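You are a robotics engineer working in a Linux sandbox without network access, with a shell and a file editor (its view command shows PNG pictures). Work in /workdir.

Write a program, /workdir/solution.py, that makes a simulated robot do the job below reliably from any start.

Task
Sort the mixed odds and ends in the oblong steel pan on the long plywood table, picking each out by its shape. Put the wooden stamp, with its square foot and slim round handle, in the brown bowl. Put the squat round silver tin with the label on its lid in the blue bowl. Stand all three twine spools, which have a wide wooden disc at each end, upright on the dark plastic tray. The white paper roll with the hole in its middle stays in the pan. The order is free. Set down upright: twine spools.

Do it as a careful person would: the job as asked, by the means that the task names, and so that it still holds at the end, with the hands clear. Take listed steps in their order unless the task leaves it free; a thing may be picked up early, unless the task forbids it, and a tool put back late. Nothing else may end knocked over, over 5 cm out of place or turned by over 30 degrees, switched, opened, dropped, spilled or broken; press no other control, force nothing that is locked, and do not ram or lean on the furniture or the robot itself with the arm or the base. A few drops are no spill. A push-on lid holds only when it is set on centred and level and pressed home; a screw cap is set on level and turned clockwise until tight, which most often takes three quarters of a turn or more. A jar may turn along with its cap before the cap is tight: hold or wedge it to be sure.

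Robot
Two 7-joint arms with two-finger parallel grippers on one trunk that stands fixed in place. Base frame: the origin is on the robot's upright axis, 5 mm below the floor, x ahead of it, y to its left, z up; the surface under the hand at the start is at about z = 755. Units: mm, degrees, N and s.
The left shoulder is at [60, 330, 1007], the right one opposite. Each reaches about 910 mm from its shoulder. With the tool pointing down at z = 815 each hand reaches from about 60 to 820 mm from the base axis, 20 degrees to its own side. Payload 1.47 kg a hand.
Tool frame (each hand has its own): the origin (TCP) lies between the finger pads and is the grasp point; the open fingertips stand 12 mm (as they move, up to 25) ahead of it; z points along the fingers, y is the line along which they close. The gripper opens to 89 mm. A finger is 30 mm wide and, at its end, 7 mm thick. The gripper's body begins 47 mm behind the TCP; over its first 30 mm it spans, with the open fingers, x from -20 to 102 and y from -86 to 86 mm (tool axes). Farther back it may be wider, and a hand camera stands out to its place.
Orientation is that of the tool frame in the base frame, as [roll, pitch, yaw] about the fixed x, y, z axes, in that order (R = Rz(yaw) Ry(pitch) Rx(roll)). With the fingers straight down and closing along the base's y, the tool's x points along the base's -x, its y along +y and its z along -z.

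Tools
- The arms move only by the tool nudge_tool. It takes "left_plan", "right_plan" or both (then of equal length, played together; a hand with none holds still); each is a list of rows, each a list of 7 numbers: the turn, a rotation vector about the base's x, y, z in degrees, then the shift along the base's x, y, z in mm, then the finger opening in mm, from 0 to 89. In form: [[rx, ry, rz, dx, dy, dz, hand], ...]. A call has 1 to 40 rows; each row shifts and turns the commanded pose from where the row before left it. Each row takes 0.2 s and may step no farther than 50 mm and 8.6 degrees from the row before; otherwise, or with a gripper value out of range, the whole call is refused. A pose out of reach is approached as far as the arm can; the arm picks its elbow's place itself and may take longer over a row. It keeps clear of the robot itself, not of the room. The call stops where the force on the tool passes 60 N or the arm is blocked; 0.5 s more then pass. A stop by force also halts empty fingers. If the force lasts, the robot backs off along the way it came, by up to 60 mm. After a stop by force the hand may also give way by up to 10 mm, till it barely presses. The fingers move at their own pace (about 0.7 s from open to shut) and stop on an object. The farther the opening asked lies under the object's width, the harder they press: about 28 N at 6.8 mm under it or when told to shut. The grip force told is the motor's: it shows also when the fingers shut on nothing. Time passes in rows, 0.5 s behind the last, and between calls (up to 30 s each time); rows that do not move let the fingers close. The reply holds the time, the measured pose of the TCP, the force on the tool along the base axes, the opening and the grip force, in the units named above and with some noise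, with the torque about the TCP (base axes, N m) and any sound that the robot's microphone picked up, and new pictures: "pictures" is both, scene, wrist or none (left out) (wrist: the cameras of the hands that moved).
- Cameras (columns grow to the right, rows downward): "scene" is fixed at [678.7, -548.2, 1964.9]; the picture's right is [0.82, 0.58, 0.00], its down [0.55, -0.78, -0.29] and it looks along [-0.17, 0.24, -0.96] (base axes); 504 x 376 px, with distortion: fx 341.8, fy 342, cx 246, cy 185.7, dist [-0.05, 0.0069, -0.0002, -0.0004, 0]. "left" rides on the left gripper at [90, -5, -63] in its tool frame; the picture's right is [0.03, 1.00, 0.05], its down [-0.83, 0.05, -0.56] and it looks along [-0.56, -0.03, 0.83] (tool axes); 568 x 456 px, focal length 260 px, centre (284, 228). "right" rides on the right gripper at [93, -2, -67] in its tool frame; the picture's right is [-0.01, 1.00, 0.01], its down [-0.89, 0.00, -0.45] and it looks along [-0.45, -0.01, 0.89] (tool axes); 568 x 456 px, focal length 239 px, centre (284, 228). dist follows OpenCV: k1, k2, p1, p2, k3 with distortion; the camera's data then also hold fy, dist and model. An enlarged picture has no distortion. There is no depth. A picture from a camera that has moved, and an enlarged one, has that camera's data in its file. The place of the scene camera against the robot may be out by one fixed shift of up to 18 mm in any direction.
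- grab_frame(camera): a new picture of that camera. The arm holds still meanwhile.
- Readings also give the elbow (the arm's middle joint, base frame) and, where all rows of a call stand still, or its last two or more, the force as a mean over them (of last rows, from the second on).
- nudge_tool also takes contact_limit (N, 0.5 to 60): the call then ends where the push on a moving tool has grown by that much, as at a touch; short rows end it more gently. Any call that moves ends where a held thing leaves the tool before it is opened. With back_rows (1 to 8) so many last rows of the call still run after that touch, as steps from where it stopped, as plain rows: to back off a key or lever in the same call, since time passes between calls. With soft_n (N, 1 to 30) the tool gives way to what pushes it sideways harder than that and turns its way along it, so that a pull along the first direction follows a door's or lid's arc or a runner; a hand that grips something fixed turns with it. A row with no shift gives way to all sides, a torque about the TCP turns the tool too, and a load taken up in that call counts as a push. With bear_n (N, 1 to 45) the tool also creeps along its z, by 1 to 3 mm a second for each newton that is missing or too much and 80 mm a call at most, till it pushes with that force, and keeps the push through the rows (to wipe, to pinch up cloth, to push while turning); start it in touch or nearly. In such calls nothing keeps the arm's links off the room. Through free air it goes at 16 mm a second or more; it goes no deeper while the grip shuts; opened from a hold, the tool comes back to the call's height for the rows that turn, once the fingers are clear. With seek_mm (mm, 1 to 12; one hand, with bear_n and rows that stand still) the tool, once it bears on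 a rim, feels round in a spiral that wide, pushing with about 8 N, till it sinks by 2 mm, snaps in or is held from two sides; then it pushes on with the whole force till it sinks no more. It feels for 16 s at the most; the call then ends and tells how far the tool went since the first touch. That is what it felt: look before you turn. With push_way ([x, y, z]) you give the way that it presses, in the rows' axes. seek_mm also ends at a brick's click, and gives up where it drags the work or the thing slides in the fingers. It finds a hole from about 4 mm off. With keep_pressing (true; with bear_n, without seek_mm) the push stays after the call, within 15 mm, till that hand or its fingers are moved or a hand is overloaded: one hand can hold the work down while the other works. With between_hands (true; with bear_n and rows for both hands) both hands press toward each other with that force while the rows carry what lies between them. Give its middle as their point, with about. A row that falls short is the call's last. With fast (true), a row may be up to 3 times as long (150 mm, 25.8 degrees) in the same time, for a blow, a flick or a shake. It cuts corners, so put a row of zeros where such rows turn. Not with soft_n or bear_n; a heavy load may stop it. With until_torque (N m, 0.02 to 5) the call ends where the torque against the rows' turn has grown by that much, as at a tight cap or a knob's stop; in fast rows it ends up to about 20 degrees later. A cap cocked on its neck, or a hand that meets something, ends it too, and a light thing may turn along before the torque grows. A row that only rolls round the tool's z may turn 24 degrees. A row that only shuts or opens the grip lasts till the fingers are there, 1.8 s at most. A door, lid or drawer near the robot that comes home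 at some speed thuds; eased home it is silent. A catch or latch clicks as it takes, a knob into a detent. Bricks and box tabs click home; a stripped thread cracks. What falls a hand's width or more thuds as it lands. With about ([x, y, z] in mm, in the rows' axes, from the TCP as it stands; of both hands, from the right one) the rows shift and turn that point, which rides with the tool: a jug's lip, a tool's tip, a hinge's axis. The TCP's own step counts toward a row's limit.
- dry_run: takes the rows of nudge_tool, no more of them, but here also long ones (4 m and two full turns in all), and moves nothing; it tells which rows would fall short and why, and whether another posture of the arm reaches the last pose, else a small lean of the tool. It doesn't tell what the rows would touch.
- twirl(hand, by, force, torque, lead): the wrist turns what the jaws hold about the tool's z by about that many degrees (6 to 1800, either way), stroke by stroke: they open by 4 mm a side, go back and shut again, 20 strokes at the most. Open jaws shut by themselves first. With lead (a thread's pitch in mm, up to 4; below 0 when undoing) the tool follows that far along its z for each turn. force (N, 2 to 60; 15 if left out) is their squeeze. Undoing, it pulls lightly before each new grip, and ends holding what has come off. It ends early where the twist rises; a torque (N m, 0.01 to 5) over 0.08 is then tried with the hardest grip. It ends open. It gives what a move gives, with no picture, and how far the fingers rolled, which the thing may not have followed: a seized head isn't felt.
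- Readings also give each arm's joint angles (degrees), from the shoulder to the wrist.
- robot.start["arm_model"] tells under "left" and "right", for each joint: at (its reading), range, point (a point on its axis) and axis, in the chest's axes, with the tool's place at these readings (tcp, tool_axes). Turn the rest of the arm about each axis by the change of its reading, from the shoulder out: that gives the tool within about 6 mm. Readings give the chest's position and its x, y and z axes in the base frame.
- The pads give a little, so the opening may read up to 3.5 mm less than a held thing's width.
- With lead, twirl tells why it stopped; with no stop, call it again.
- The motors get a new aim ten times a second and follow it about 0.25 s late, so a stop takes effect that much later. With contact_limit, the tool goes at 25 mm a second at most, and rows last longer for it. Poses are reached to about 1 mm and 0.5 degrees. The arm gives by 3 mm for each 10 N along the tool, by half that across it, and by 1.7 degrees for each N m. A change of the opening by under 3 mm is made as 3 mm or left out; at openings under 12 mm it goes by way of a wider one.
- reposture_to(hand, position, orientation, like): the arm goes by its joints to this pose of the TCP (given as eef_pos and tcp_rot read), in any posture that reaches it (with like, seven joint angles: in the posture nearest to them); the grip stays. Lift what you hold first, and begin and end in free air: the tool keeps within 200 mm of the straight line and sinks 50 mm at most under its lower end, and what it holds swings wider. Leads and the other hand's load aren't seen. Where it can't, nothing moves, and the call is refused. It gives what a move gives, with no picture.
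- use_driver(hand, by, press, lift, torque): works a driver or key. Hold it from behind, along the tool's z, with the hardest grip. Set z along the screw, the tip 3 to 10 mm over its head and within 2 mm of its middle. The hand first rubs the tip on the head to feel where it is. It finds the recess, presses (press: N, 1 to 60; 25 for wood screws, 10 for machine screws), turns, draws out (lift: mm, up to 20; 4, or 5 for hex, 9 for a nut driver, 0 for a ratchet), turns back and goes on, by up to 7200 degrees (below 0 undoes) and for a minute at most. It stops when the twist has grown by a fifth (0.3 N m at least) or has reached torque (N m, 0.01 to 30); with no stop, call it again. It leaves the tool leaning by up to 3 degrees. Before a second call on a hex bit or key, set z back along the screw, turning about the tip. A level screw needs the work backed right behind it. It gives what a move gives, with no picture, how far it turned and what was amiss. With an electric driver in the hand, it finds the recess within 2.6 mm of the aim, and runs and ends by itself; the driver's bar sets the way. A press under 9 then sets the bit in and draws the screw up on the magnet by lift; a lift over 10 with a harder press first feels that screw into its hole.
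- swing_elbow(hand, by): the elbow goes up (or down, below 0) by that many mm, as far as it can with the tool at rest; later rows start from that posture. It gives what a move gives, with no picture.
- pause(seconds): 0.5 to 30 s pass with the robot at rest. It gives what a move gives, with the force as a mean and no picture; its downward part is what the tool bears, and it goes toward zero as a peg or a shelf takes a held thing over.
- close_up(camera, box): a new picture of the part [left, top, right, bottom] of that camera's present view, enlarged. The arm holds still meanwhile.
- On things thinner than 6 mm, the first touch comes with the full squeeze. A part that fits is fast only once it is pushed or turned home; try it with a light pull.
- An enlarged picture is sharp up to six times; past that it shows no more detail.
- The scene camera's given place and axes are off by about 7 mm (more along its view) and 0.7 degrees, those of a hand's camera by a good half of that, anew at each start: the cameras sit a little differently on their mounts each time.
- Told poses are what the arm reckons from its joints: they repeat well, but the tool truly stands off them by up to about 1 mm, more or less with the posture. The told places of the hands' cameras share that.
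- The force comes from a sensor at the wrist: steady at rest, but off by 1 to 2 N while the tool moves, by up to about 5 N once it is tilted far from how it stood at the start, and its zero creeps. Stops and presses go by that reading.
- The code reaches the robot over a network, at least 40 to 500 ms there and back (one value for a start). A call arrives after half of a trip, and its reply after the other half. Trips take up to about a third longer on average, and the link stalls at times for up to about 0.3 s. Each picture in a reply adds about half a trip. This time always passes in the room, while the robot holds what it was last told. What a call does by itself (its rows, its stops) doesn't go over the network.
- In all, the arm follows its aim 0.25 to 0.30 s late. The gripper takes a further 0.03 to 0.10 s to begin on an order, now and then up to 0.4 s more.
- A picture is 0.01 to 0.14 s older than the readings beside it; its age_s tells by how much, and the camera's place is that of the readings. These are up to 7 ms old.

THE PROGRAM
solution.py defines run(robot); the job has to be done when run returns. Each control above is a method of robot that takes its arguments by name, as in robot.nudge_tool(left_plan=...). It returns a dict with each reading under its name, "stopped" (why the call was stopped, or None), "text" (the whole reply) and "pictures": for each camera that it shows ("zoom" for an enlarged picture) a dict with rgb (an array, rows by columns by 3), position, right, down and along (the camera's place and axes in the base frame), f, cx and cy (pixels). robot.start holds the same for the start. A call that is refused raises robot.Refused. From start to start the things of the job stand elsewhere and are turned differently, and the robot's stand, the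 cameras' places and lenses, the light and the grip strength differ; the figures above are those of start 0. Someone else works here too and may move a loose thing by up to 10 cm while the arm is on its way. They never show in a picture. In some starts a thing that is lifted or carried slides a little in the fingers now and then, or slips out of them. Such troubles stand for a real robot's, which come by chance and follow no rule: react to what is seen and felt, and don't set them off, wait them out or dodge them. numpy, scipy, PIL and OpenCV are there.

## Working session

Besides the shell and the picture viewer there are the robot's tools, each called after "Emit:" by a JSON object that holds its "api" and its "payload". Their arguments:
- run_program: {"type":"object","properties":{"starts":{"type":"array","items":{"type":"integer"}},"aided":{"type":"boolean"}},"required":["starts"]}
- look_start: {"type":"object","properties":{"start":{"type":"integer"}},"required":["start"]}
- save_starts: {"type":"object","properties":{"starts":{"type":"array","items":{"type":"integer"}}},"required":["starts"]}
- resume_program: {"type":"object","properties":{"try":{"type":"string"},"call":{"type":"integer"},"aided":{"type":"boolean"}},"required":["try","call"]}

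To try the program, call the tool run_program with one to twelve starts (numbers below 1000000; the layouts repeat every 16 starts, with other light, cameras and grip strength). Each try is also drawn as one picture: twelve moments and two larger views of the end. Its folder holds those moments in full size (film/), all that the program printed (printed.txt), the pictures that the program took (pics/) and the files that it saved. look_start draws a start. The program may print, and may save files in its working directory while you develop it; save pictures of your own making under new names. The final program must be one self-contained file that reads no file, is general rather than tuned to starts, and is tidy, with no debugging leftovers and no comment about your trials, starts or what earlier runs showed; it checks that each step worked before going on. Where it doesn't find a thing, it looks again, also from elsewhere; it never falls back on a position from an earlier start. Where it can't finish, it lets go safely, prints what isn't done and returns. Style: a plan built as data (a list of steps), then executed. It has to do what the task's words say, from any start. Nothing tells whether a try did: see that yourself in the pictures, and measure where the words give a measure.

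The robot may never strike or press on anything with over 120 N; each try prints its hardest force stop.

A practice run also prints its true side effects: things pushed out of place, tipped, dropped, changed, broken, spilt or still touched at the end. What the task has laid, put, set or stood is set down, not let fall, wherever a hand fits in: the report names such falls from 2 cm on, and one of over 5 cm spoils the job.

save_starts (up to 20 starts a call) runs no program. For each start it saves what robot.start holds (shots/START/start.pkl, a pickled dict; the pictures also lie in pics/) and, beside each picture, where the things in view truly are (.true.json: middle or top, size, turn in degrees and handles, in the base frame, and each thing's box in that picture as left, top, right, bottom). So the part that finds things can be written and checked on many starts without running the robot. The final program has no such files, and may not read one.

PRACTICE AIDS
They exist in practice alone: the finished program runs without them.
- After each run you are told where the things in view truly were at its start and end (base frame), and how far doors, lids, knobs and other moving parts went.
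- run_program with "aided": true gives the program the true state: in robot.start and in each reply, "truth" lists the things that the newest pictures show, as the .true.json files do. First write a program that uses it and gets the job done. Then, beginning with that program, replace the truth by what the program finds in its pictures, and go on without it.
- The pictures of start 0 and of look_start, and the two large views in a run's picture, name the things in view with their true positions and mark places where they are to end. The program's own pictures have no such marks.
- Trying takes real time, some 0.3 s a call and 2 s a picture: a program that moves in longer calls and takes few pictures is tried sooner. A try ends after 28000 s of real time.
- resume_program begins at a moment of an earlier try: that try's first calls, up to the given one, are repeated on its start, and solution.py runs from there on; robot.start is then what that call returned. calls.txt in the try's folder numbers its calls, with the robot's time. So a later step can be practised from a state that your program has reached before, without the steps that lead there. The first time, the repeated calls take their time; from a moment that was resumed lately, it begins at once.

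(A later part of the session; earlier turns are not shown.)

```bash
cd /workdir && ls -la . src dev runs && cat src/a_shapes.py src/b_vision.py
```

```text
.:
total 56
drwxr-xr-x  8 agent agent  4096 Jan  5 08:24 .
drwxr-xr-x 22 root  root   4096 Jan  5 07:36 ..
drwxr-xr-x  2 agent agent  4096 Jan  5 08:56 dev
drwxr-xr-x  2 agent agent  4096 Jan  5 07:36 pics
drwxr-xr-x 19 agent agent  4096 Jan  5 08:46 runs
drwxr-xr-x 22 agent agent  4096 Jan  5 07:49 shots
-rw-r--r--  1 agent agent 24541 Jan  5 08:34 solution.py
drwxr-xr-x  2 agent agent  4096 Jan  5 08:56 src
drwxr-xr-x  3 agent agent  4096 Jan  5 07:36 start0

dev:
total 22424
drwxr-xr-x 2 agent agent    4096 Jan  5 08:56 .
drwxr-xr-x 8 agent agent    4096 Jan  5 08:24 ..
-rw-r--r-- 1 agent agent    6155 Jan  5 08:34 aided_job.py
-rw-r--r-- 1 agent agent    1727 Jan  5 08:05 base.py
-rw-r--r-- 1 agent agent     472 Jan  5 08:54 brief.py
-rw-r--r-- 1 agent agent     798 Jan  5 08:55 data.py
-rw-r--r-- 1 agent agent    1167 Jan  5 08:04 geo.py
-rw-r--r-- 1 agent agent 3236834 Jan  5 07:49 m_left0.png
-rw-r--r-- 1 agent agent 3032678 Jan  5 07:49 m_left1.png
-rw-r--r-- 1 agent agent 3304316 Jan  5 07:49 m_right0.png
-rw-r--r-- 1 agent agent 3245903 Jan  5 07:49 m_right1.png
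-rw-r--r-- 1 agent agent 2480585 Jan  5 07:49 m_scene0.png
-rw-r--r-- 1 agent agent 2485242 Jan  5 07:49 m_scene1.png
-rw-r--r-- 1 agent agent     562 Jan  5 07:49 mont.py
-rw-r--r-- 1 agent agent    1114 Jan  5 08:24 plantest.py
-rw-r--r-- 1 agent agent 2750093 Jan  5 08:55 t.png
-rw-r--r-- 1 agent agent 2357264 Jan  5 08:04 t2.png
-rw-r--r-- 1 agent agent    1024 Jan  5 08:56 t_hold.py
-rw-r--r-- 1 agent agent     810 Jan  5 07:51 tile.py
-rw-r--r-- 1 agent agent     767 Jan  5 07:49 tr.py

runs:
total 76
drwxr-xr-x 19 agent agent 4096 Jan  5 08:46 .
drwxr-xr-x  8 agent agent 4096 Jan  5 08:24 ..
drwxr-xr-x  4 agent agent 4096 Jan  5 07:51 002_start0
drwxr-xr-x  4 agent agent 4096 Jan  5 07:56 003_start3
drwxr-xr-x  4 agent agent 4096 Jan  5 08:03 004_start3
drwxr-xr-x  4 agent agent 4096 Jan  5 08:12 005_start0
drwxr-xr-x  4 agent agent 4096 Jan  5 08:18 006_start0
drwxr-xr-x  4 agent agent 4096 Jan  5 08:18 006_start16
drwxr-xr-x  4 agent agent 4096 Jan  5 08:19 006_start32
drwxr-xr-x  4 agent agent 4096 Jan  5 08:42 008_start3
drwxr-xr-x  4 agent agent 4096 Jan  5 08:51 009_start0
drwxr-xr-x  4 agent agent 4096 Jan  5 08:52 009_start1
drwxr-xr-x  4 agent agent 4096 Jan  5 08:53 009_start13
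drwxr-xr-x  4 agent agent 4096 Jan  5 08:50 009_start16
drwxr-xr-x  4 agent agent 4096 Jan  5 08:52 009_start2
drwxr-xr-x  4 agent agent 4096 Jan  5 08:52 009_start4
drwxr-xr-x  4 agent agent 4096 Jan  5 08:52 009_start7
drwxr-xr-x  4 agent agent 4096 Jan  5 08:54 009_start8
drwxr-xr-x  4 agent agent 4096 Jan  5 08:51 009_start9

src:
total 52
drwxr-xr-x 2 agent agent  4096 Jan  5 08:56 .
drwxr-xr-x 8 agent agent  4096 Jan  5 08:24 ..
-rw-r--r-- 1 agent agent  5142 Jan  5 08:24 a_shapes.py
-rw-r--r-- 1 agent agent 17257 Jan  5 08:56 b_vision.py
-rw-r--r-- 1 agent agent  6829 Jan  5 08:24 c_arm.py
-rw-r--r-- 1 agent agent  6415 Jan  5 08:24 d_plan.py
"""Sorts the odds and ends of a steel pan into two bowls and onto a tray.

Everything is found by fitting its shape to the pictures. Each round surveys the table, builds
a plan (a list of steps) for whatever is not yet in its place and executes it. A step that finds
something amiss ends the round, and the next round starts from what is then seen.
Units: mm, degrees and N, in the robot's base frame.
"""
from collections import namedtuple
from dataclasses import dataclass, replace
from functools import lru_cache
from itertools import product

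import cv2
import numpy as np
from scipy.optimize import least_squares, minimize
from scipy.spatial.transform import Rotation

# ---------------------------------------------------------------- the job

GOALS = {"spool": "tray", "stamp": "brown bowl", "tin": "blue bowl", "roll": "pan"}
COUNTS = {"roll": 1, "spool": 3, "tin": 1, "stamp": 1}
MUST_STAND = {"spool"}
HOLDERS = ("tray", "pan", "blue bowl", "brown bowl")
ROUGH_TABLE_Z = 755.0

UP = np.array([0.0, 0.0, 1.0])


class Setback(Exception):
    """A step did not work out; the table has to be surveyed again."""


# ---------------------------------------------------------------- geometry

def wrap(angle):
    return (angle + 180.0) % 360.0 - 180.0


def heading(azimuth):
    return np.array([np.cos(np.radians(azimuth)), np.sin(np.radians(azimuth)), 0.0])


def azimuth_of(vector):
    return float(np.degrees(np.arctan2(vector[1], vector[0])))


def unit(vectors):
    return vectors / (np.linalg.norm(vectors, axis=-1, keepdims=True) + 1e-9)


def apart(a, b):
    """Distance as seen from above."""
    return np.linalg.norm((a - b)[..., :2], axis=-1)


def frame(yaw, tilt):
    """Axes whose z leans by tilt toward the azimuth yaw."""
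    out, side = heading(yaw), heading(yaw + 90.0)
    cos, sin = np.cos(np.radians(tilt)), np.sin(np.radians(tilt))
    return np.column_stack([cos * out - sin * UP, side, sin * out + cos * UP])


def grid(half_x, half_y, step):
    """Level offsets that cover a rectangle."""
    xs, ys = (np.arange(-(half // step), half // step + 1) * step for half in (half_x, half_y))
    return np.stack(np.meshgrid(xs, ys, [0.0]), axis=-1).reshape(-1, 3)


def box_distance(x, y, half_x, half_y, corner):
    """Signed distance to a rectangle with rounded corners."""
    dx, dy = np.abs(x) - half_x + corner, np.abs(y) - half_y + corner
    outside = np.sqrt(np.maximum(dx, 0) ** 2 + np.maximum(dy, 0) ** 2)
    return outside + np.minimum(np.maximum(dx, dy), 0) - corner


# ---------------------------------------------------------------- shapes

# half: half the extent along the shape's own axes, whose origin is its middle.
Shape = namedtuple("Shape", "half corner")
SHAPES = {
    "spool": Shape((22, 22, 22), 22), "tin": Shape((25, 25, 17.5), 25), "roll": Shape((26, 26, 20), 26),
    "stamp": Shape((16, 16, 29), 1), "pan": Shape((85, 150, 32.5), 5), "tray": Shape((140, 200, 8), 15),
    "blue bowl": Shape((62, 62, 28.5), 62), "brown bowl": Shape((62, 62, 28.5), 62),
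}
WALL = 4.0
BOWL_FLOOR_RADIUS = 27.0


@dataclass(eq=False)
class Thing:
    kind: str
    at: np.ndarray
    yaw: float = 0.0
    tilt: float = 0.0
    scale: float = 1.0
    score: float = 0.0

    @property
    def axes(self):
        return frame(self.yaw, self.tilt)

    @property
    def half(self):
        return self.scale * np.array(SHAPES[self.kind].half)

    @property
    def stands(self):
        return abs(np.sin(np.radians(self.tilt))) < 0.2

    @property
    def extent(self):
        """Half its length along its heading, half its width and half its height, as it lies."""
        x, y, z = self.half
        cos, sin = abs(np.cos(np.radians(self.tilt))), abs(np.sin(np.radians(self.tilt)))
        return np.array([cos * x + sin * z, y, cos * z + sin * x])

    @property
    def top(self):
        return self.at[2] + self.extent[2]

    @property
    def bottom(self):
        return self.at[2] - self.extent[2]

    def place(self, points):
        """Points of the shape in the base frame."""
        return self.at + self.scale * np.asarray(points, float) @ self.axes.T

    def outside_by(self, points):
        """How far points lie outside the footprint (negative: inside)."""
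        local = (points - self.at) @ frame(self.yaw, 0.0)
        corner = self.scale * SHAPES[self.kind].corner if self.stands else 1.0
        return box_distance(local[..., 0], local[..., 1], *self.extent[:2], corner)

    def distance(self, points):
        """Distance of points to the thing or, if it is a holder, to its walls."""
        level, above = self.outside_by(points), points[..., 2] - self.top
        if self.kind.endswith("bowl"):
            slope = (self.half[0] - WALL - BOWL_FLOOR_RADIUS) / (2 * self.half[2] - WALL)
            inner = (slope * np.minimum(above, 0) - level - WALL) / np.hypot(1, slope)
            level = np.maximum(level, inner)
        elif self.kind in HOLDERS:
            level = np.maximum(level - 2 * WALL, -level - WALL)
        clear = np.sqrt(np.maximum(level, 0) ** 2 + np.maximum(above, 0) ** 2)
        return clear + np.minimum(np.maximum(level, above), 0)


# ---------------------------------------------------------------- how the shapes look

# A solid section between two heights, with its radius (or half side) at each of them.
Part = namedtuple("Part", "low high low_radius high_radius square", defaults=[False])
# A level loop round the axis; a circle unless half_y and corner are given.
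Loop = namedtuple("Loop", "z half_x half_y corner", defaults=[None, None])
# The solid parts, the edges as (loop, weight) and the colours as (loop, colour).
Look = namedtuple("Look", "parts edges colours")


def bowl_look(colour):
    return Look([], [(Loop(28, 61), 1.0)],
                [(Loop(20, 51), colour), (Loop(5, 40), colour), (Loop(-10, 32), colour)])


LOOKS = {
    "spool": Look([Part(-22, -18, 22, 22), Part(-18, 18, 19, 19), Part(18, 22, 22, 22)],
                  [(Loop(z, 21.7), weight) for z, weight in ((-22, 1), (-18, 0.4), (18, 0.4), (22, 1))],
                  [(Loop(z, radius), "wood") for z, radius in ((-22, 8), (-22, 17), (22, 8), (22, 17))]
                  + [(Loop(z, 19), "twine") for z in (-10, 0, 10)]),
    "tin": Look([Part(-16, 16, 25, 25), Part(16, 17.5, 25, 23)],
                [(Loop(-16, 24.8), 0.7), (Loop(16, 24.8), 0.7), (Loop(17.5, 21), 1)],
                [(Loop(z, radius), "silver") for z, radius in
                 ((17.5, 6), (17.5, 16), (-16, 6), (-16, 16), (0, 25))]),
    "roll": Look([Part(-20, 20, 26, 26)],
                 [(Loop(z, radius), weight) for z in (-20, 20) for radius, weight in ((25.8, 1), (10, 2))],
                 [(Loop(z, radius), colour) for z in (-20, 20)
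                  for radius, colour in ((5, "shade"), (18, "silver"))] + [(Loop(0, 26), "silver")]),
    "stamp": Look([Part(-29, -11, 16, 16, True), Part(-11, 29, 8.5, 12.3)],
                  [(Loop(-29, 15.5, 15.5, 1), 0.5), (Loop(-11, 15.7, 15.7, 1), 0.7), (Loop(29, 12), 1.5)],
                  [(Loop(29, 7), "wood"), (Loop(15, 11), "wood"), (Loop(0, 9.6), "wood"),
                   (Loop(-11, 12.5, 12.5, 1), "wood"), (Loop(-18, 16, 16, 1), "wood")]),
    "pan": Look([], [(Loop(32.5, 91.7, 156.7, 26), 1), (Loop(32.5, 81, 146, 18), 0.6)],
                [(Loop(32.5, 86.5, 151.5, 22), "silver"), (Loop(32.5, 65, 130, 20), "silver"),
                 (Loop(32.5, 102, 167, 35), "wood")]),
    "tray": Look([], [(Loop(4, 140, 200, 15), 1)],
                 [(Loop(4, 125, 185, 15), "dark"), (Loop(0, 70, 120, 15), "dark"),
                  (Loop(0, 158, 218, 30), "wood")]),
    "blue bowl": bowl_look("blue"),
    "brown bowl": bowl_look("brown"),
}

# What shows of a shape from one side, in the shape's own frame.
Sketch = namedtuple("Sketch", "points tangents weights patches colours")


@lru_cache(maxsize=None)
def loop_points(loop, count):
    """Evenly spaced points of a loop, their tangents and their spacing."""
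    half = np.array([loop.half_x, loop.half_y or loop.half_x])
    corner = loop.corner or loop.half_x
    angles = np.radians(np.arange(1, 363, 2))
    rays = np.column_stack([np.cos(angles), np.sin(angles)])
    line = np.column_stack([np.sign(rays) * (half - corner) + corner * rays, np.full(len(rays), loop.z)])
    run = np.concatenate([[0], np.cumsum(np.linalg.norm(np.diff(line, axis=0), axis=1))])
    stops = (np.arange(count) + 0.5) * run[-1] / count
    behind, ahead = (np.column_stack([np.interp(stops + lead, run, axis) for axis in line.T])
                     for lead in (-0.1, 0.1))
    return (behind + ahead) / 2, unit(ahead - behind), run[-1] / count


def in_sight(parts, points, eye):
    """Which points of a shape its own parts do not hide from the eye."""
    probes = points[:, None] + unit(eye - points)[:, None] * np.arange(1.0, 70.0, 1.5)[:, None]
    hidden = np.zeros(len(points), bool)
    for part in parts:
        share = (probes[..., 2] - part.low) / (part.high - part.low)
        radius = part.low_radius + share * (part.high_radius - part.low_radius)
        off_axis = np.linalg.norm(probes[..., :2], ord=np.inf if part.square else 2, axis=-1)
        within = (probes[..., 2] > part.low + 0.2) & (probes[..., 2] < part.high - 0.2)
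        hidden |= (within & (off_axis < radius - 0.7)).any(axis=1)
    return ~hidden


def sketch_of(thing, eye):
    look = LOOKS[thing.kind]
    eye = (eye - thing.at) @ thing.axes / thing.scale
    edges = []
    for loop, weight in look.edges:
        points, tangents, spacing = loop_points(loop, 36 if look.parts else 90)
        edges.append((points, tangents, np.full(len(points), weight * spacing)))
    for part in look.parts:
        off_axis = np.hypot(eye[0], eye[1])
        graze = np.degrees(np.arccos(min(1.0, part.low_radius / (off_axis + 1e-9))))
        for azimuth in (45, 135, 225, 315) if part.square else azimuth_of(eye) + np.array([-graze, graze]):
            out = heading(azimuth) * (np.sqrt(2) if part.square else 1.0)
            low, high = part.low_radius * out + part.low * UP, part.high_radius * out + part.high * UP
            count = int((part.high - part.low) // 5) if graze > 0 else 0
            points = low + (np.arange(count)[:, None] + 0.5) / max(count, 1) * (high - low)
            edges.append((points, np.tile(unit(high - low), (count, 1)), np.full(count, 5.0)))
    points, tangents, weights = (np.concatenate(column) for column in zip(*edges))
    weights = weights * np.linalg.norm(np.cross(tangents, unit(eye - points)), axis=1)
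    if look.parts:
        # Edges close to the ground are blurred by the thing's shadow.
        weights = weights * np.interp(thing.place(points)[:, 2] - thing.bottom, (0, 25), (0.35, 1.0))
    count = 10 if look.parts else 20
    patches = np.concatenate([loop_points(loop, count)[0] for loop, _ in look.colours])
    colours = np.repeat([colour for _, colour in look.colours], count)
    seen, shown = in_sight(look.parts, points, eye), in_sight(look.parts, patches, eye)
    return Sketch(points[seen], tangents[seen], weights[seen], patches[shown], colours[shown])


# ---------------------------------------------------------------- pictures

def ramp(values, zero, one):
    return np.clip((values - zero) / (one - zero), 0.0, 1.0)


def sample(image, pixels):
    """The image's values at a table of (column, row) positions."""
    return cv2.remap(image, (pixels - 0.5).astype(np.float32), None, cv2.INTER_LINEAR)


class View:
    """A picture together with the place and lens of the camera that took it."""

    def __init__(self, camera, picture, fix):
        self.camera = camera
        self.rgb = np.asarray(picture["rgb"], np.float32)
        self.focal, self.centre = picture["f"], np.array([picture["cx"], picture["cy"]])
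        self.told_eye = np.array(picture["position"], float)
        self.told_axes = np.column_stack([picture[name] for name in ("right", "down", "along")])
        self.eye, self.axes = self.mounted(fix)
        self.free = np.zeros(self.rgb.shape[:2], np.float32)
        self.free[3:-3, 3:-3] = 1.0
        self.colours = self.colour_maps()
        self.edge_maps = {}

    def mounted(self, fix):
        """The camera's place and axes after a correction: a shift and a turn in its own axes."""
        turn = Rotation.from_rotvec(fix[3:], degrees=True).as_matrix()
        return self.told_eye + self.told_axes @ fix[:3], self.told_axes @ turn

    def project(self, points, fix=None):
        eye, axes = (self.eye, self.axes) if fix is None else self.mounted(fix)
        local = (points - eye) @ axes
        return self.centre + self.focal * local[..., :2] / np.maximum(local[..., 2:], 5.0)

    def pixels_per_mm(self, point):
        return self.focal / max((point - self.eye) @ self.axes[:, 2], 50.0)

    def blank(self, points, margin=6.0):
        """Leaves out the part of the picture that a convex body covers."""
        hull = cv2.convexHull(np.clip(self.project(points), -5000, 5000).astype(np.int32))
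        cv2.fillConvexPoly(self.free, hull, 0.0)
        cv2.polylines(self.free, [hull], True, 0.0, int(2 * margin * self.pixels_per_mm(points[0])) + 1)

    def colour_maps(self):
        """For each colour name, how well each pixel fits it."""
        smooth = cv2.GaussianBlur(self.rgb, (0, 0), 1.0)
        red, blue, value = smooth[..., 0], smooth[..., 2], smooth.mean(axis=2)
        warmth = (red - blue) / (red + blue + 10.0)
        wood = ramp(warmth, 0.14, 0.26)
        plain = ramp(np.abs(warmth - 0.05), 0.26, 0.15)
        light = value / max(np.average(value, weights=wood + 1e-6), 1.0)
        maps = {"wood": wood * ramp(light, 0.25, 0.4), "twine": ramp(warmth, 0.08, 0.22),
                "silver": plain * ramp(light, 0.4, 0.65), "shade": ramp(light, 1.4, 0.9),
                "dark": ramp(light, 0.85, 0.55) * ramp(warmth, 0.5, 0.35),
                "blue": ramp(warmth, -0.06, -0.18), "brown": wood * ramp(light, 1.05, 0.8)}
        return {name: image.astype(np.float32) for name, image in maps.items()}

    def edge_map(self, blur):
        """Cosine and sine of twice the edges' direction, scaled to near 1 on any clear edge."""
        level = int(round(2 * np.log2(max(blur, 1.0))))
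        if level not in self.edge_maps:
            sigma = 2 ** (level / 2)
            red, green, blue = np.moveaxis(np.sqrt(self.rgb + 8.0), 2, 0)
            channels = np.dstack([(red + green + blue) / 3, 0.8 * (red - blue), red - green])
            smooth = cv2.GaussianBlur(channels, (0, 0), sigma)
            dx, dy = (cv2.Sobel(smooth, cv2.CV_32F, *order, scale=sigma / 8) for order in ((1, 0), (0, 1)))
            xx, xy, yy = (dx * dx).sum(axis=2), (dx * dy).sum(axis=2), (dy * dy).sum(axis=2)
            strength = np.sqrt(xx + yy) + 1e-6
            peak = cv2.dilate(strength, np.ones((2 * int(2 * sigma) + 1,) * 2, np.uint8))
            self.edge_maps[level] = np.dstack([xx - yy, 2 * xy]) / (strength * np.hypot(peak, 0.12))[..., None]
        return self.edge_maps[level]

    def shows(self, points, pixels, walls):
        """1 where points are in the picture and not behind the hand or a holder's wall."""
        shown = sample(self.free, pixels)
        for holder in walls:
            share = np.maximum(holder.top - points[..., 2:], 0) / (self.eye[2] - points[..., 2:])
            passing = holder.outside_by(points + share * (self.eye - points))
            inside = holder.outside_by(points) < 0
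            shown = shown * ((share[..., 0] == 0) | np.where(inside, passing < -WALL, passing > WALL))
        return shown

    def rate(self, sketch, places, axes, blur_mm, walls=()):
        """How well the sketch fits the picture at each of many places, from 0 to 1."""
        turn = np.swapaxes(axes, -1, -2)
        points = places[:, None] + sketch.points @ turn
        pixels = self.project(points)
        along = unit(self.project(points + sketch.tangents @ turn) - pixels)
        edges = sample(self.edge_map(blur_mm * self.pixels_per_mm(places.mean(axis=0))), pixels)
        match = (edges[..., 0] * (along[..., 1] ** 2 - along[..., 0] ** 2)
                 - 2 * edges[..., 1] * along[..., 0] * along[..., 1])
        weights = sketch.weights * self.shows(points, pixels, walls)
        seen = weights.sum(axis=1)
        outline = (match * weights).sum(axis=1) / np.maximum(seen, 0.4 * sketch.weights.sum())
        return outline * self.rate_colours(sketch, places, axes, walls)

    def rate_colours(self, sketch, places, axes, walls=()):
        points = places[:, None] + sketch.patches @ np.swapaxes(axes, -1, -2)
        pixels = self.project(points)
        fits = np.zeros(pixels.shape[:2])
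        for colour in set(sketch.colours):
            which = sketch.colours == colour
            fits[:, which] = sample(self.colours[colour], pixels[:, which])
        shown = self.shows(points, pixels, walls)
        return (fits * shown).sum(axis=1) / np.maximum(shown.sum(axis=1), 0.3 * len(sketch.patches))


# ---------------------------------------------------------------- fitting shapes to pictures

def refine(views, thing, step, walls=(), free=("x", "y", "yaw", "scale")):
    """Climbs to the best fit near a guess, in ever finer steps."""
    names = ("x", "y", "z", "yaw", "tilt", "scale")
    round_about = SHAPES[thing.kind].corner == SHAPES[thing.kind].half[0]
    if round_about and thing.tilt % 180 == 0 and "tilt" not in free:
        free = [name for name in free if name != "yaw"]
    size = thing.half.max()
    moves = np.array(list(product(*[(0, -1, 1) if name in free else (0,) for name in names])))
    moves = moves * [1, 1, 1, np.degrees(1 / size), np.degrees(1 / size), 0.5 / size]
    state = np.array([*thing.at, thing.yaw, thing.tilt, thing.scale])
    first_scale = thing.scale
    while step > 0.15:
        sketches = [sketch_of(thing, view.eye) for view in views]
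        for _ in range(6):
            states = state + step * moves
            axes = Rotation.from_euler("ZY", states[:, 3:5], degrees=True).as_matrix() * states[:, 5, None, None]
            scores = np.mean([view.rate(sketch, states[:, :3], axes, 0.7 * step, walls)
                              for view, sketch in zip(views, sketches)], axis=0)
            scores -= 2.0 * (states[:, 5] - first_scale) ** 2 + 3.0 * np.maximum(abs(states[:, 5] - 1) - 0.12, 0)
            best = int(scores.argmax())
            state = states[best]
            if best == 0:
                break
        thing = Thing(thing.kind, state[:3], *state[3:], score=scores[best])
        step /= 2.0
    return thing


def search(views, guesses, offsets, step, walls=(), keep=1):
    """Tries each guess at each offset and refines the best few that lie apart; best first."""
    trials = []
    for guess in guesses:
        sketches = [sketch_of(guess, view.eye) for view in views]
        places, axes = guess.at + offsets, guess.axes * guess.scale
        if len(places) > 100:
            colours = np.mean([view.rate_colours(sketch, places, axes, walls)
                               for view, sketch in zip(views, sketches)], axis=0)
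            places = places[colours >= max(0.4, 0.75 * colours.max())]
        if len(places):
            scores = np.mean([view.rate(sketch, places, axes, 0.6 * step, walls)
                              for view, sketch in zip(views, sketches)], axis=0)
            for _ in range(keep):
                best = int(scores.argmax())
                trials.append(replace(guess, at=places[best], score=scores[best]))
                scores[apart(places, places[best]) < guess.half.min()] = 0.0
    leaders = []
    for trial in sorted(trials, key=lambda trial: -trial.score):
        near = [other for other in leaders if apart(other.at, trial.at) < trial.half.min()]
        if trial.score > 0.12 and len(near) < 2 and len(leaders) < 2 * keep:
            leaders.append(trial)
    return sorted((refine(views, leader, 0.7 * step, walls) for leader in leaders),
                  key=lambda thing: -thing.score)


def resting(kind, point, yaw=0.0, tilt=0.0):
    """A thing of its usual size that rests on a point."""
    thing = Thing(kind, np.array(point, float), yaw, tilt)
    return replace(thing, at=thing.at + thing.extent[2] * UP)


def settle(thing, eye, floor):
    """The thing slid and scaled along the line of sight until it rests on the floor."""
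    factor = (eye[2] - floor) / (eye[2] - thing.bottom)
    return replace(thing, at=eye + factor * (thing.at - eye), scale=factor * thing.scale)


def landmarks(thing):
    """The points of a fitted shape that one picture pins down best."""
    x, y, z = SHAPES[thing.kind].half
    if thing.kind == "pan":
        return thing.place([(0, -y, z), (0, y, z)])
    return thing.place([(0, 0, z * np.sign(thing.axes[2, 2]) if thing.stands else 0)])


def adjust(sightings, points, fixes):
    """Finds the cameras' mounting errors and the landmarks' places from many sightings.

    Each sighting is (view, landmark numbers, pixels). Returns the fixes, the points and how
    far the sightings still miss, in mm.
    """
    cameras = sorted({view.camera for view, _, _ in sightings})
    spreads = np.array([[12.0] * 3 + [0.7] * 3 if camera == "scene" else [3.0] * 3 + [0.4] * 3
                        for camera in cameras])

    def unpack(values):
        return (dict(zip(cameras, values[:spreads.size].reshape(-1, 6))),
                values[spreads.size:].reshape(-1, 3))

    def misses(values):
        found, places = unpack(values)
        return np.concatenate([(view.project(places[numbers], found[view.camera]) - pixels).ravel()
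                               / view.pixels_per_mm(points[numbers].mean(axis=0))
                               for view, numbers, pixels in sightings])

    def residuals(values):
        miss = misses(values) / 0.5
        return np.concatenate([np.sign(miss) * np.sqrt(2 * np.log1p(miss ** 2 / 2)),
                               values[:spreads.size] / spreads.ravel(),
                               (values[spreads.size:] - points.ravel()) / 100.0])

    first = np.concatenate([fixes[camera] for camera in cameras] + [points.ravel()])
    rough = least_squares(lambda values: np.concatenate([misses(values), residuals(values)[-len(first):]]),
                          first, loss="soft_l1").x
    values = least_squares(residuals, rough).x
    return (*unpack(values), float(np.median(np.abs(misses(values)))))
```

```bash
cd /workdir && cat src/c_arm.py src/d_plan.py
```

```text
# ---------------------------------------------------------------- arms

@dataclass(eq=False)
class Pose:
    """A tool pose whose fingers close along a level line.

    azimuth is the way that the camera's side faces; lean swings the fingers toward that side.
    """
    at: np.ndarray
    azimuth: float
    lean: float = 0.0

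    @property
    def axes(self):
        return frame(self.azimuth, -self.lean) * [1, -1, -1]

    def raised(self, by):
        return replace(self, at=self.at + by * UP)

    def at_height(self, z):
        return self.raised(z - self.at[2])

    def toward(self, other, share):
        return Pose(self.at + share * (other.at - self.at),
                    self.azimuth + share * (other.azimuth - self.azimuth),
                    self.lean + share * (other.lean - self.lean))


def tip_length(opening):
    """How far the fingertips stand ahead of the TCP: the fingers swing on 52 mm links."""
    return np.sqrt(52.0 ** 2 - (opening / 2 - 10.0) ** 2) - 27.0


@lru_cache(maxsize=None)
def hand_points(opening):
    """Points on the outside of the fingers, the hand and its camera, in the tool frame."""
    # Each edge: half its width, how far it lies behind the pad's face, and back from the tip.
    edges = [(15, 0, 0), (15, 6.5, 0), (15, 6.5, 10), (15, 6.5, 20), (15, 6.5, 30), (15, 6.5, 39),
             (6, 13.5, 9), (8.5, 13.5, 14), (8.5, 13.5, 26), (14, 14, 40), (14, 18, 45),
             (14, 22, 50), (14, 29, 57), (14, 36, 64), (7, 47, 74)]
    points = [(x, side * (opening / 2 + behind), tip_length(opening) - back)
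              for half, behind, back in edges for side in (-1, 1)
              for x in np.linspace(-half, half, 7 if back == 0 else 3)]
    slabs = [((-20, 20), 50, -47), ((-28, 28), 52, -90), ((-56, -30), 17, -85),
             ((-56, 45), 50, -135), ((-50, 50), 50, -190), ((78, 102), 14, -50), ((106,), 14, -66)]
    points += [(x, y, z) for xs, half, z in slabs for x in xs for y in np.linspace(-half, half, 5)]
    return np.array(points, float)


class Arm:
    """One arm: keeps track of its commanded pose and moves it along straight lines."""

    WIDE_OPEN = 89.0
    STRETCH_MARGIN = 13.0
    MAX_TWIST = 125.0

    def __init__(self, robot, side):
        self.robot, self.side, self.reading = robot, side, robot.start
        model = robot.start["arm_model"][side]
        joints, tool_z = np.array(model["point"]), np.array(model["tool_axes"])[2]
        chest_axes = np.array(robot.start["chest axes"])
        self.shoulder = np.array(robot.start["chest position"]) + joints[1] @ chest_axes
        self.span = np.linalg.norm(joints[3] - joints[1]) + np.linalg.norm(joints[5] - joints[3])
        self.hand_length = (model["tcp"] - joints[5]) @ tool_z
        self.wrist_offset = np.linalg.norm(np.cross(model["tcp"] - joints[5], tool_z))
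        self.twist_sign = -np.sign(np.dot(model["axis"][6], tool_z))
        self.opening = self.WIDE_OPEN
        self.camera_fix = None
        self.pose, self.axes = self.measured_pose(), self.measured_axes()

    def read(self, name):
        return np.array(self.reading[f"{self.side}_{name}"], float)

    def measured_axes(self):
        return Rotation.from_euler("xyz", self.read("tcp_rot"), degrees=True).as_matrix()

    def measured_pose(self):
        at, axes = self.read("eef_pos"), self.measured_axes()
        wound = self.outward(at) + self.twist_sign * self.read("joint angles")[6]
        azimuth = wound + wrap(azimuth_of(axes[:, 1]) + 90.0 - wound)
        return Pose(at, azimuth, np.degrees(np.arctan2(axes[:, 2] @ heading(azimuth), -axes[2, 2])))

    def outward(self, point):
        """The azimuth from the shoulder to a point; the last joint is mid-range there."""
        return azimuth_of(point - self.shoulder)

    def twist(self, pose):
        return wrap(pose.azimuth - self.outward(pose.at))

    def wrist(self, pose):
        along = pose.axes[:, 2]
        behind = pose.at - self.hand_length * along
        inward = self.shoulder - behind
        return behind + self.wrist_offset * unit(inward - (inward @ along) * along)

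    def slack(self, pose):
        """How much reach is left at a pose; negative where the arm does not get there."""
        if abs(self.twist(pose)) > self.MAX_TWIST:
            return -1.0
        stretch = np.linalg.norm(self.wrist(pose) - self.shoulder)
        return min(self.span - self.STRETCH_MARGIN - stretch, stretch - 0.3 * self.span)

    def move(self, goal, step=45.0, touch=None):
        """Goes to a pose, easing in and out, or evenly until a touch. True if it got there."""
        goal = replace(goal, azimuth=self.outward(goal.at) + self.twist(goal))
        turn = np.hypot(goal.azimuth - self.pose.azimuth, goal.lean - self.pose.lean)
        count = max(np.linalg.norm(goal.at - self.pose.at) / step, turn / 7.5)
        shares = np.linspace(0, 1, int(count * (1.0 if touch else 1.5)) + 2)[1:]
        if not touch:
            shares = shares ** 2 * (3 - 2 * shares)
        path = [self.pose.toward(goal, share) for share in shares]
        for first in range(0, len(path), 40):
            if not self.follow(path[first:first + 40], touch):
                return False
        return True

    def follow(self, path, touch=None):
        rows = []
        for pose in path:
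            turn = Rotation.from_matrix(pose.axes @ self.axes.T).as_rotvec(degrees=True)
            turn *= min(1.0, 8.5 / (np.linalg.norm(turn) + 1e-9))
            rows.append([float(value) for value in (*turn, *(pose.at - self.pose.at), self.opening)])
            self.axes = Rotation.from_rotvec(turn, degrees=True).as_matrix() @ self.axes
            self.pose = pose
        options = {"contact_limit": touch} if touch else {}
        self.reading = self.robot.nudge_tool(**{f"{self.side}_plan": rows}, **options)
        miss = self.read("eef_pos") - self.pose.at
        askew = Rotation.from_matrix(self.measured_axes() @ self.axes.T).as_rotvec()
        if (self.reading["stopped"] or "out of reach" in self.reading["text"]
                or np.linalg.norm(miss) > 5.0 or np.degrees(np.linalg.norm(askew)) > 3.0):
            self.pose, self.axes = self.measured_pose(), self.measured_axes()
            return False
        # The commanded pose is not told, so its estimate is drawn toward the measured one.
        self.pose = replace(self.pose, at=self.pose.at + 0.3 * miss)
        self.axes = Rotation.from_rotvec(0.3 * askew).as_matrix() @ self.axes
        return True

    def grip(self, opening):
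        """Sets the fingers and returns the opening that they come to."""
        self.opening = float(np.clip(opening, 0.0, self.WIDE_OPEN))
        rows = [[0.0] * 6 + [self.opening]] * 3
        self.reading = self.robot.nudge_tool(**{f"{self.side}_plan": rows})
        return float(self.read("grip_width"))


# ---------------------------------------------------------------- choosing grasps and places

# pose and opening of the hand, the thing's width between the pads, and how good it is.
Grasp = namedtuple("Grasp", "pose opening width merit")
# A thing in the hand: its middle and axes in the tool frame.
Load = namedtuple("Load", "thing at axes width")
Spot = namedtuple("Spot", "pose merit")

LEANS = (0, 8, 16, 24, 32, 40, 48)
# For a standing thing: how far under its top the pads take it, its width there, and how far
# past that place the fingertips go (the best first).
HOLDS = {"spool": (2, 44, (22, 17, 12)), "tin": (5, 50, (13, 9)),
         "stamp": (1, 25, (20, 15)), "roll": (8, 52, (14, 9))}


def clearance(points, obstacles, floor):
    """The least distance of each set of points (the last axis but one) to anything around."""
    least = points[..., 2].min(axis=-1) - floor
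    middle = points.reshape(-1, 3).mean(axis=0)
    spread = apart(points, middle).max()
    for thing in obstacles:
        if thing.outside_by(middle) < spread + 20.0:
            least = np.minimum(least, thing.distance(points).min(axis=-1))
    return least


def posture_cost(arm, pose):
    return (abs(pose.lean) / 20.0 + (arm.twist(pose) / 130.0) ** 2
            + max(0.0, 25.0 - arm.slack(pose)) / 15.0)


def best_grasp(arm, thing, lean, table, azimuths=None):
    """The grasp with this lean that keeps the fingers farthest from everything else."""
    under, width, depths = HOLDS[thing.kind]
    width *= thing.scale
    point = thing.at + (thing.extent[2] - under) * UP
    if azimuths is None:
        azimuths = arm.outward(point) + np.arange(-120, 121, 6)
    options = list(product(depths, (0, -3, 3, -6, 6), (3, 4.5, 6, 9)))
    offsets = np.array([(shift, 0, depth - tip_length(width)) for depth, shift, _ in options])
    hands = np.array([hand_points(round(width + 2 * gap)) for _, _, gap in options])
    gaps = np.array([gap for _, _, gap in options])
    costs = np.array([0.25 * (depths[0] - depth) + 0.05 * shift ** 2 for depth, shift, _ in options])
    obstacles, best = table.obstacles(thing), None
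    for azimuth in azimuths:
        pose = Pose(point, azimuth, lean)
        if min(arm.slack(pose), arm.slack(pose.raised(100.0))) < 0:
            continue
        room = clearance(point + (hands + offsets[:, None]) @ pose.axes.T, obstacles, table.z)
        margins = np.minimum(room, gaps)
        merits = np.where(margins > 0, np.interp(margins, (0, 3, 5, 9), (0, 6, 8.5, 10)), -99) - costs
        k = int(merits.argmax())
        pose = replace(pose, at=point + pose.axes @ offsets[k])
        merit = merits[k] - posture_cost(arm, pose)
        if margins[k] > 0 and (best is None or merit > best.merit):
            best = Grasp(pose, width + 2 * gaps[k], width, merit)
    return best


def load_of(thing, pose, width):
    return Load(thing, (thing.at - pose.at) @ pose.axes, pose.axes.T @ thing.axes, width)


def carried(load, pose):
    """The held thing as it lies with the hand at a pose."""
    axes = pose.axes @ load.axes
    tilt = np.degrees(np.arccos(np.clip(axes[2, 2], -1, 1)))
    yaw = azimuth_of(axes[:, 2] if 1.0 < tilt < 179.0 else axes[:, 0])
    return replace(load.thing, at=pose.at + pose.axes @ load.at, yaw=yaw, tilt=tilt)


def setting_pose(load, point, azimuth, lean):
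    """The pose at which the held thing rests with its middle over a point."""
    held = carried(load, Pose(np.zeros(3), azimuth, lean))
    return Pose(point + held.extent[2] * UP - held.at, azimuth, lean)


def free_points(arm, holder, thing, table):
    """Points of a holder's floor where a thing can go, each with a cost."""
    floor = holder.at + (table.z + WALL - holder.at[2]) * UP
    if holder.kind.endswith("bowl"):
        return [(floor, 0.0)]
    points = floor + grid(*holder.half[:2], 10.0) @ holder.axes.T
    edge = -holder.outside_by(points)
    room = np.min([other.outside_by(points) for other in table.obstacles(thing) if other is not holder], axis=0)
    costs = (np.maximum(0, 65 - edge) + np.maximum(0, 65 - room)) / 12.0
    order = np.argsort(costs + apart(points, arm.shoulder) / 60.0)
    return [(points[k], costs[k]) for k in order if min(edge[k], room[k]) >= 45][:25]


def best_spot(arm, load, lean, holder, table):
    """Where and how to set a held thing down in a holder."""
    obstacles = [other for other in table.obstacles(load.thing)
                 if other is not holder or not holder.kind.endswith("bowl")]
    hand, best = hand_points(round(load.width + 16)), None
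    for (point, cost), twist in product(free_points(arm, holder, load.thing, table), (0, -30, 30, -60, 60)):
        pose = setting_pose(load, point, arm.outward(point) + twist, lean)
        if min(arm.slack(pose), arm.slack(pose.raised(100.0))) < 0:
            continue
        merit = -cost - posture_cost(arm, pose)
        if best is None or merit > best.merit:
            room = clearance(pose.at + hand @ pose.axes.T, obstacles, table.z)
            merit -= max(0.0, 15.0 - room) / 5.0
            if room > 4.0 and (best is None or merit > best.merit):
                best = Spot(pose, merit)
    return best


Route = namedtuple("Route", "arm grasp spot merit")


def best_route(arms, thing, holder, table):
    """The best way for one of the arms to take a thing to a holder, or None."""
    best = None
    for arm, lean in product(arms, LEANS):
        if best is not None and best.merit > 10.0 - lean / 10.0:
            continue
        grasp = best_grasp(arm, thing, lean, table)
        spot = grasp and best_spot(arm, load_of(thing, grasp.pose, grasp.width), lean, holder, table)
        if spot and (best is None or grasp.merit + spot.merit > best.merit):
            best = Route(arm, grasp, spot, grasp.merit + spot.merit)
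    return best


def viewing_pose(arm, point, twist, lean, distance):
    """A pose from which the hand's camera sees a point, drawn toward the shoulder if need be."""
    out = arm.outward(point)
    pose = Pose(point, out + twist, lean)
    eye = point - distance * pose.axes @ unit(np.array([-0.5, 0.0, 0.87]))
    pose = replace(pose, at=eye - pose.axes @ [90.0, 0.0, -64.0])
    for _ in range(40):
        if arm.slack(pose) > 10.0:
            break
        too_far = apart(pose.at, arm.shoulder) > 0.7 * arm.span
        pose = replace(pose, at=pose.at + (-10.0 if too_far else 10.0) * heading(out))
    return pose
```

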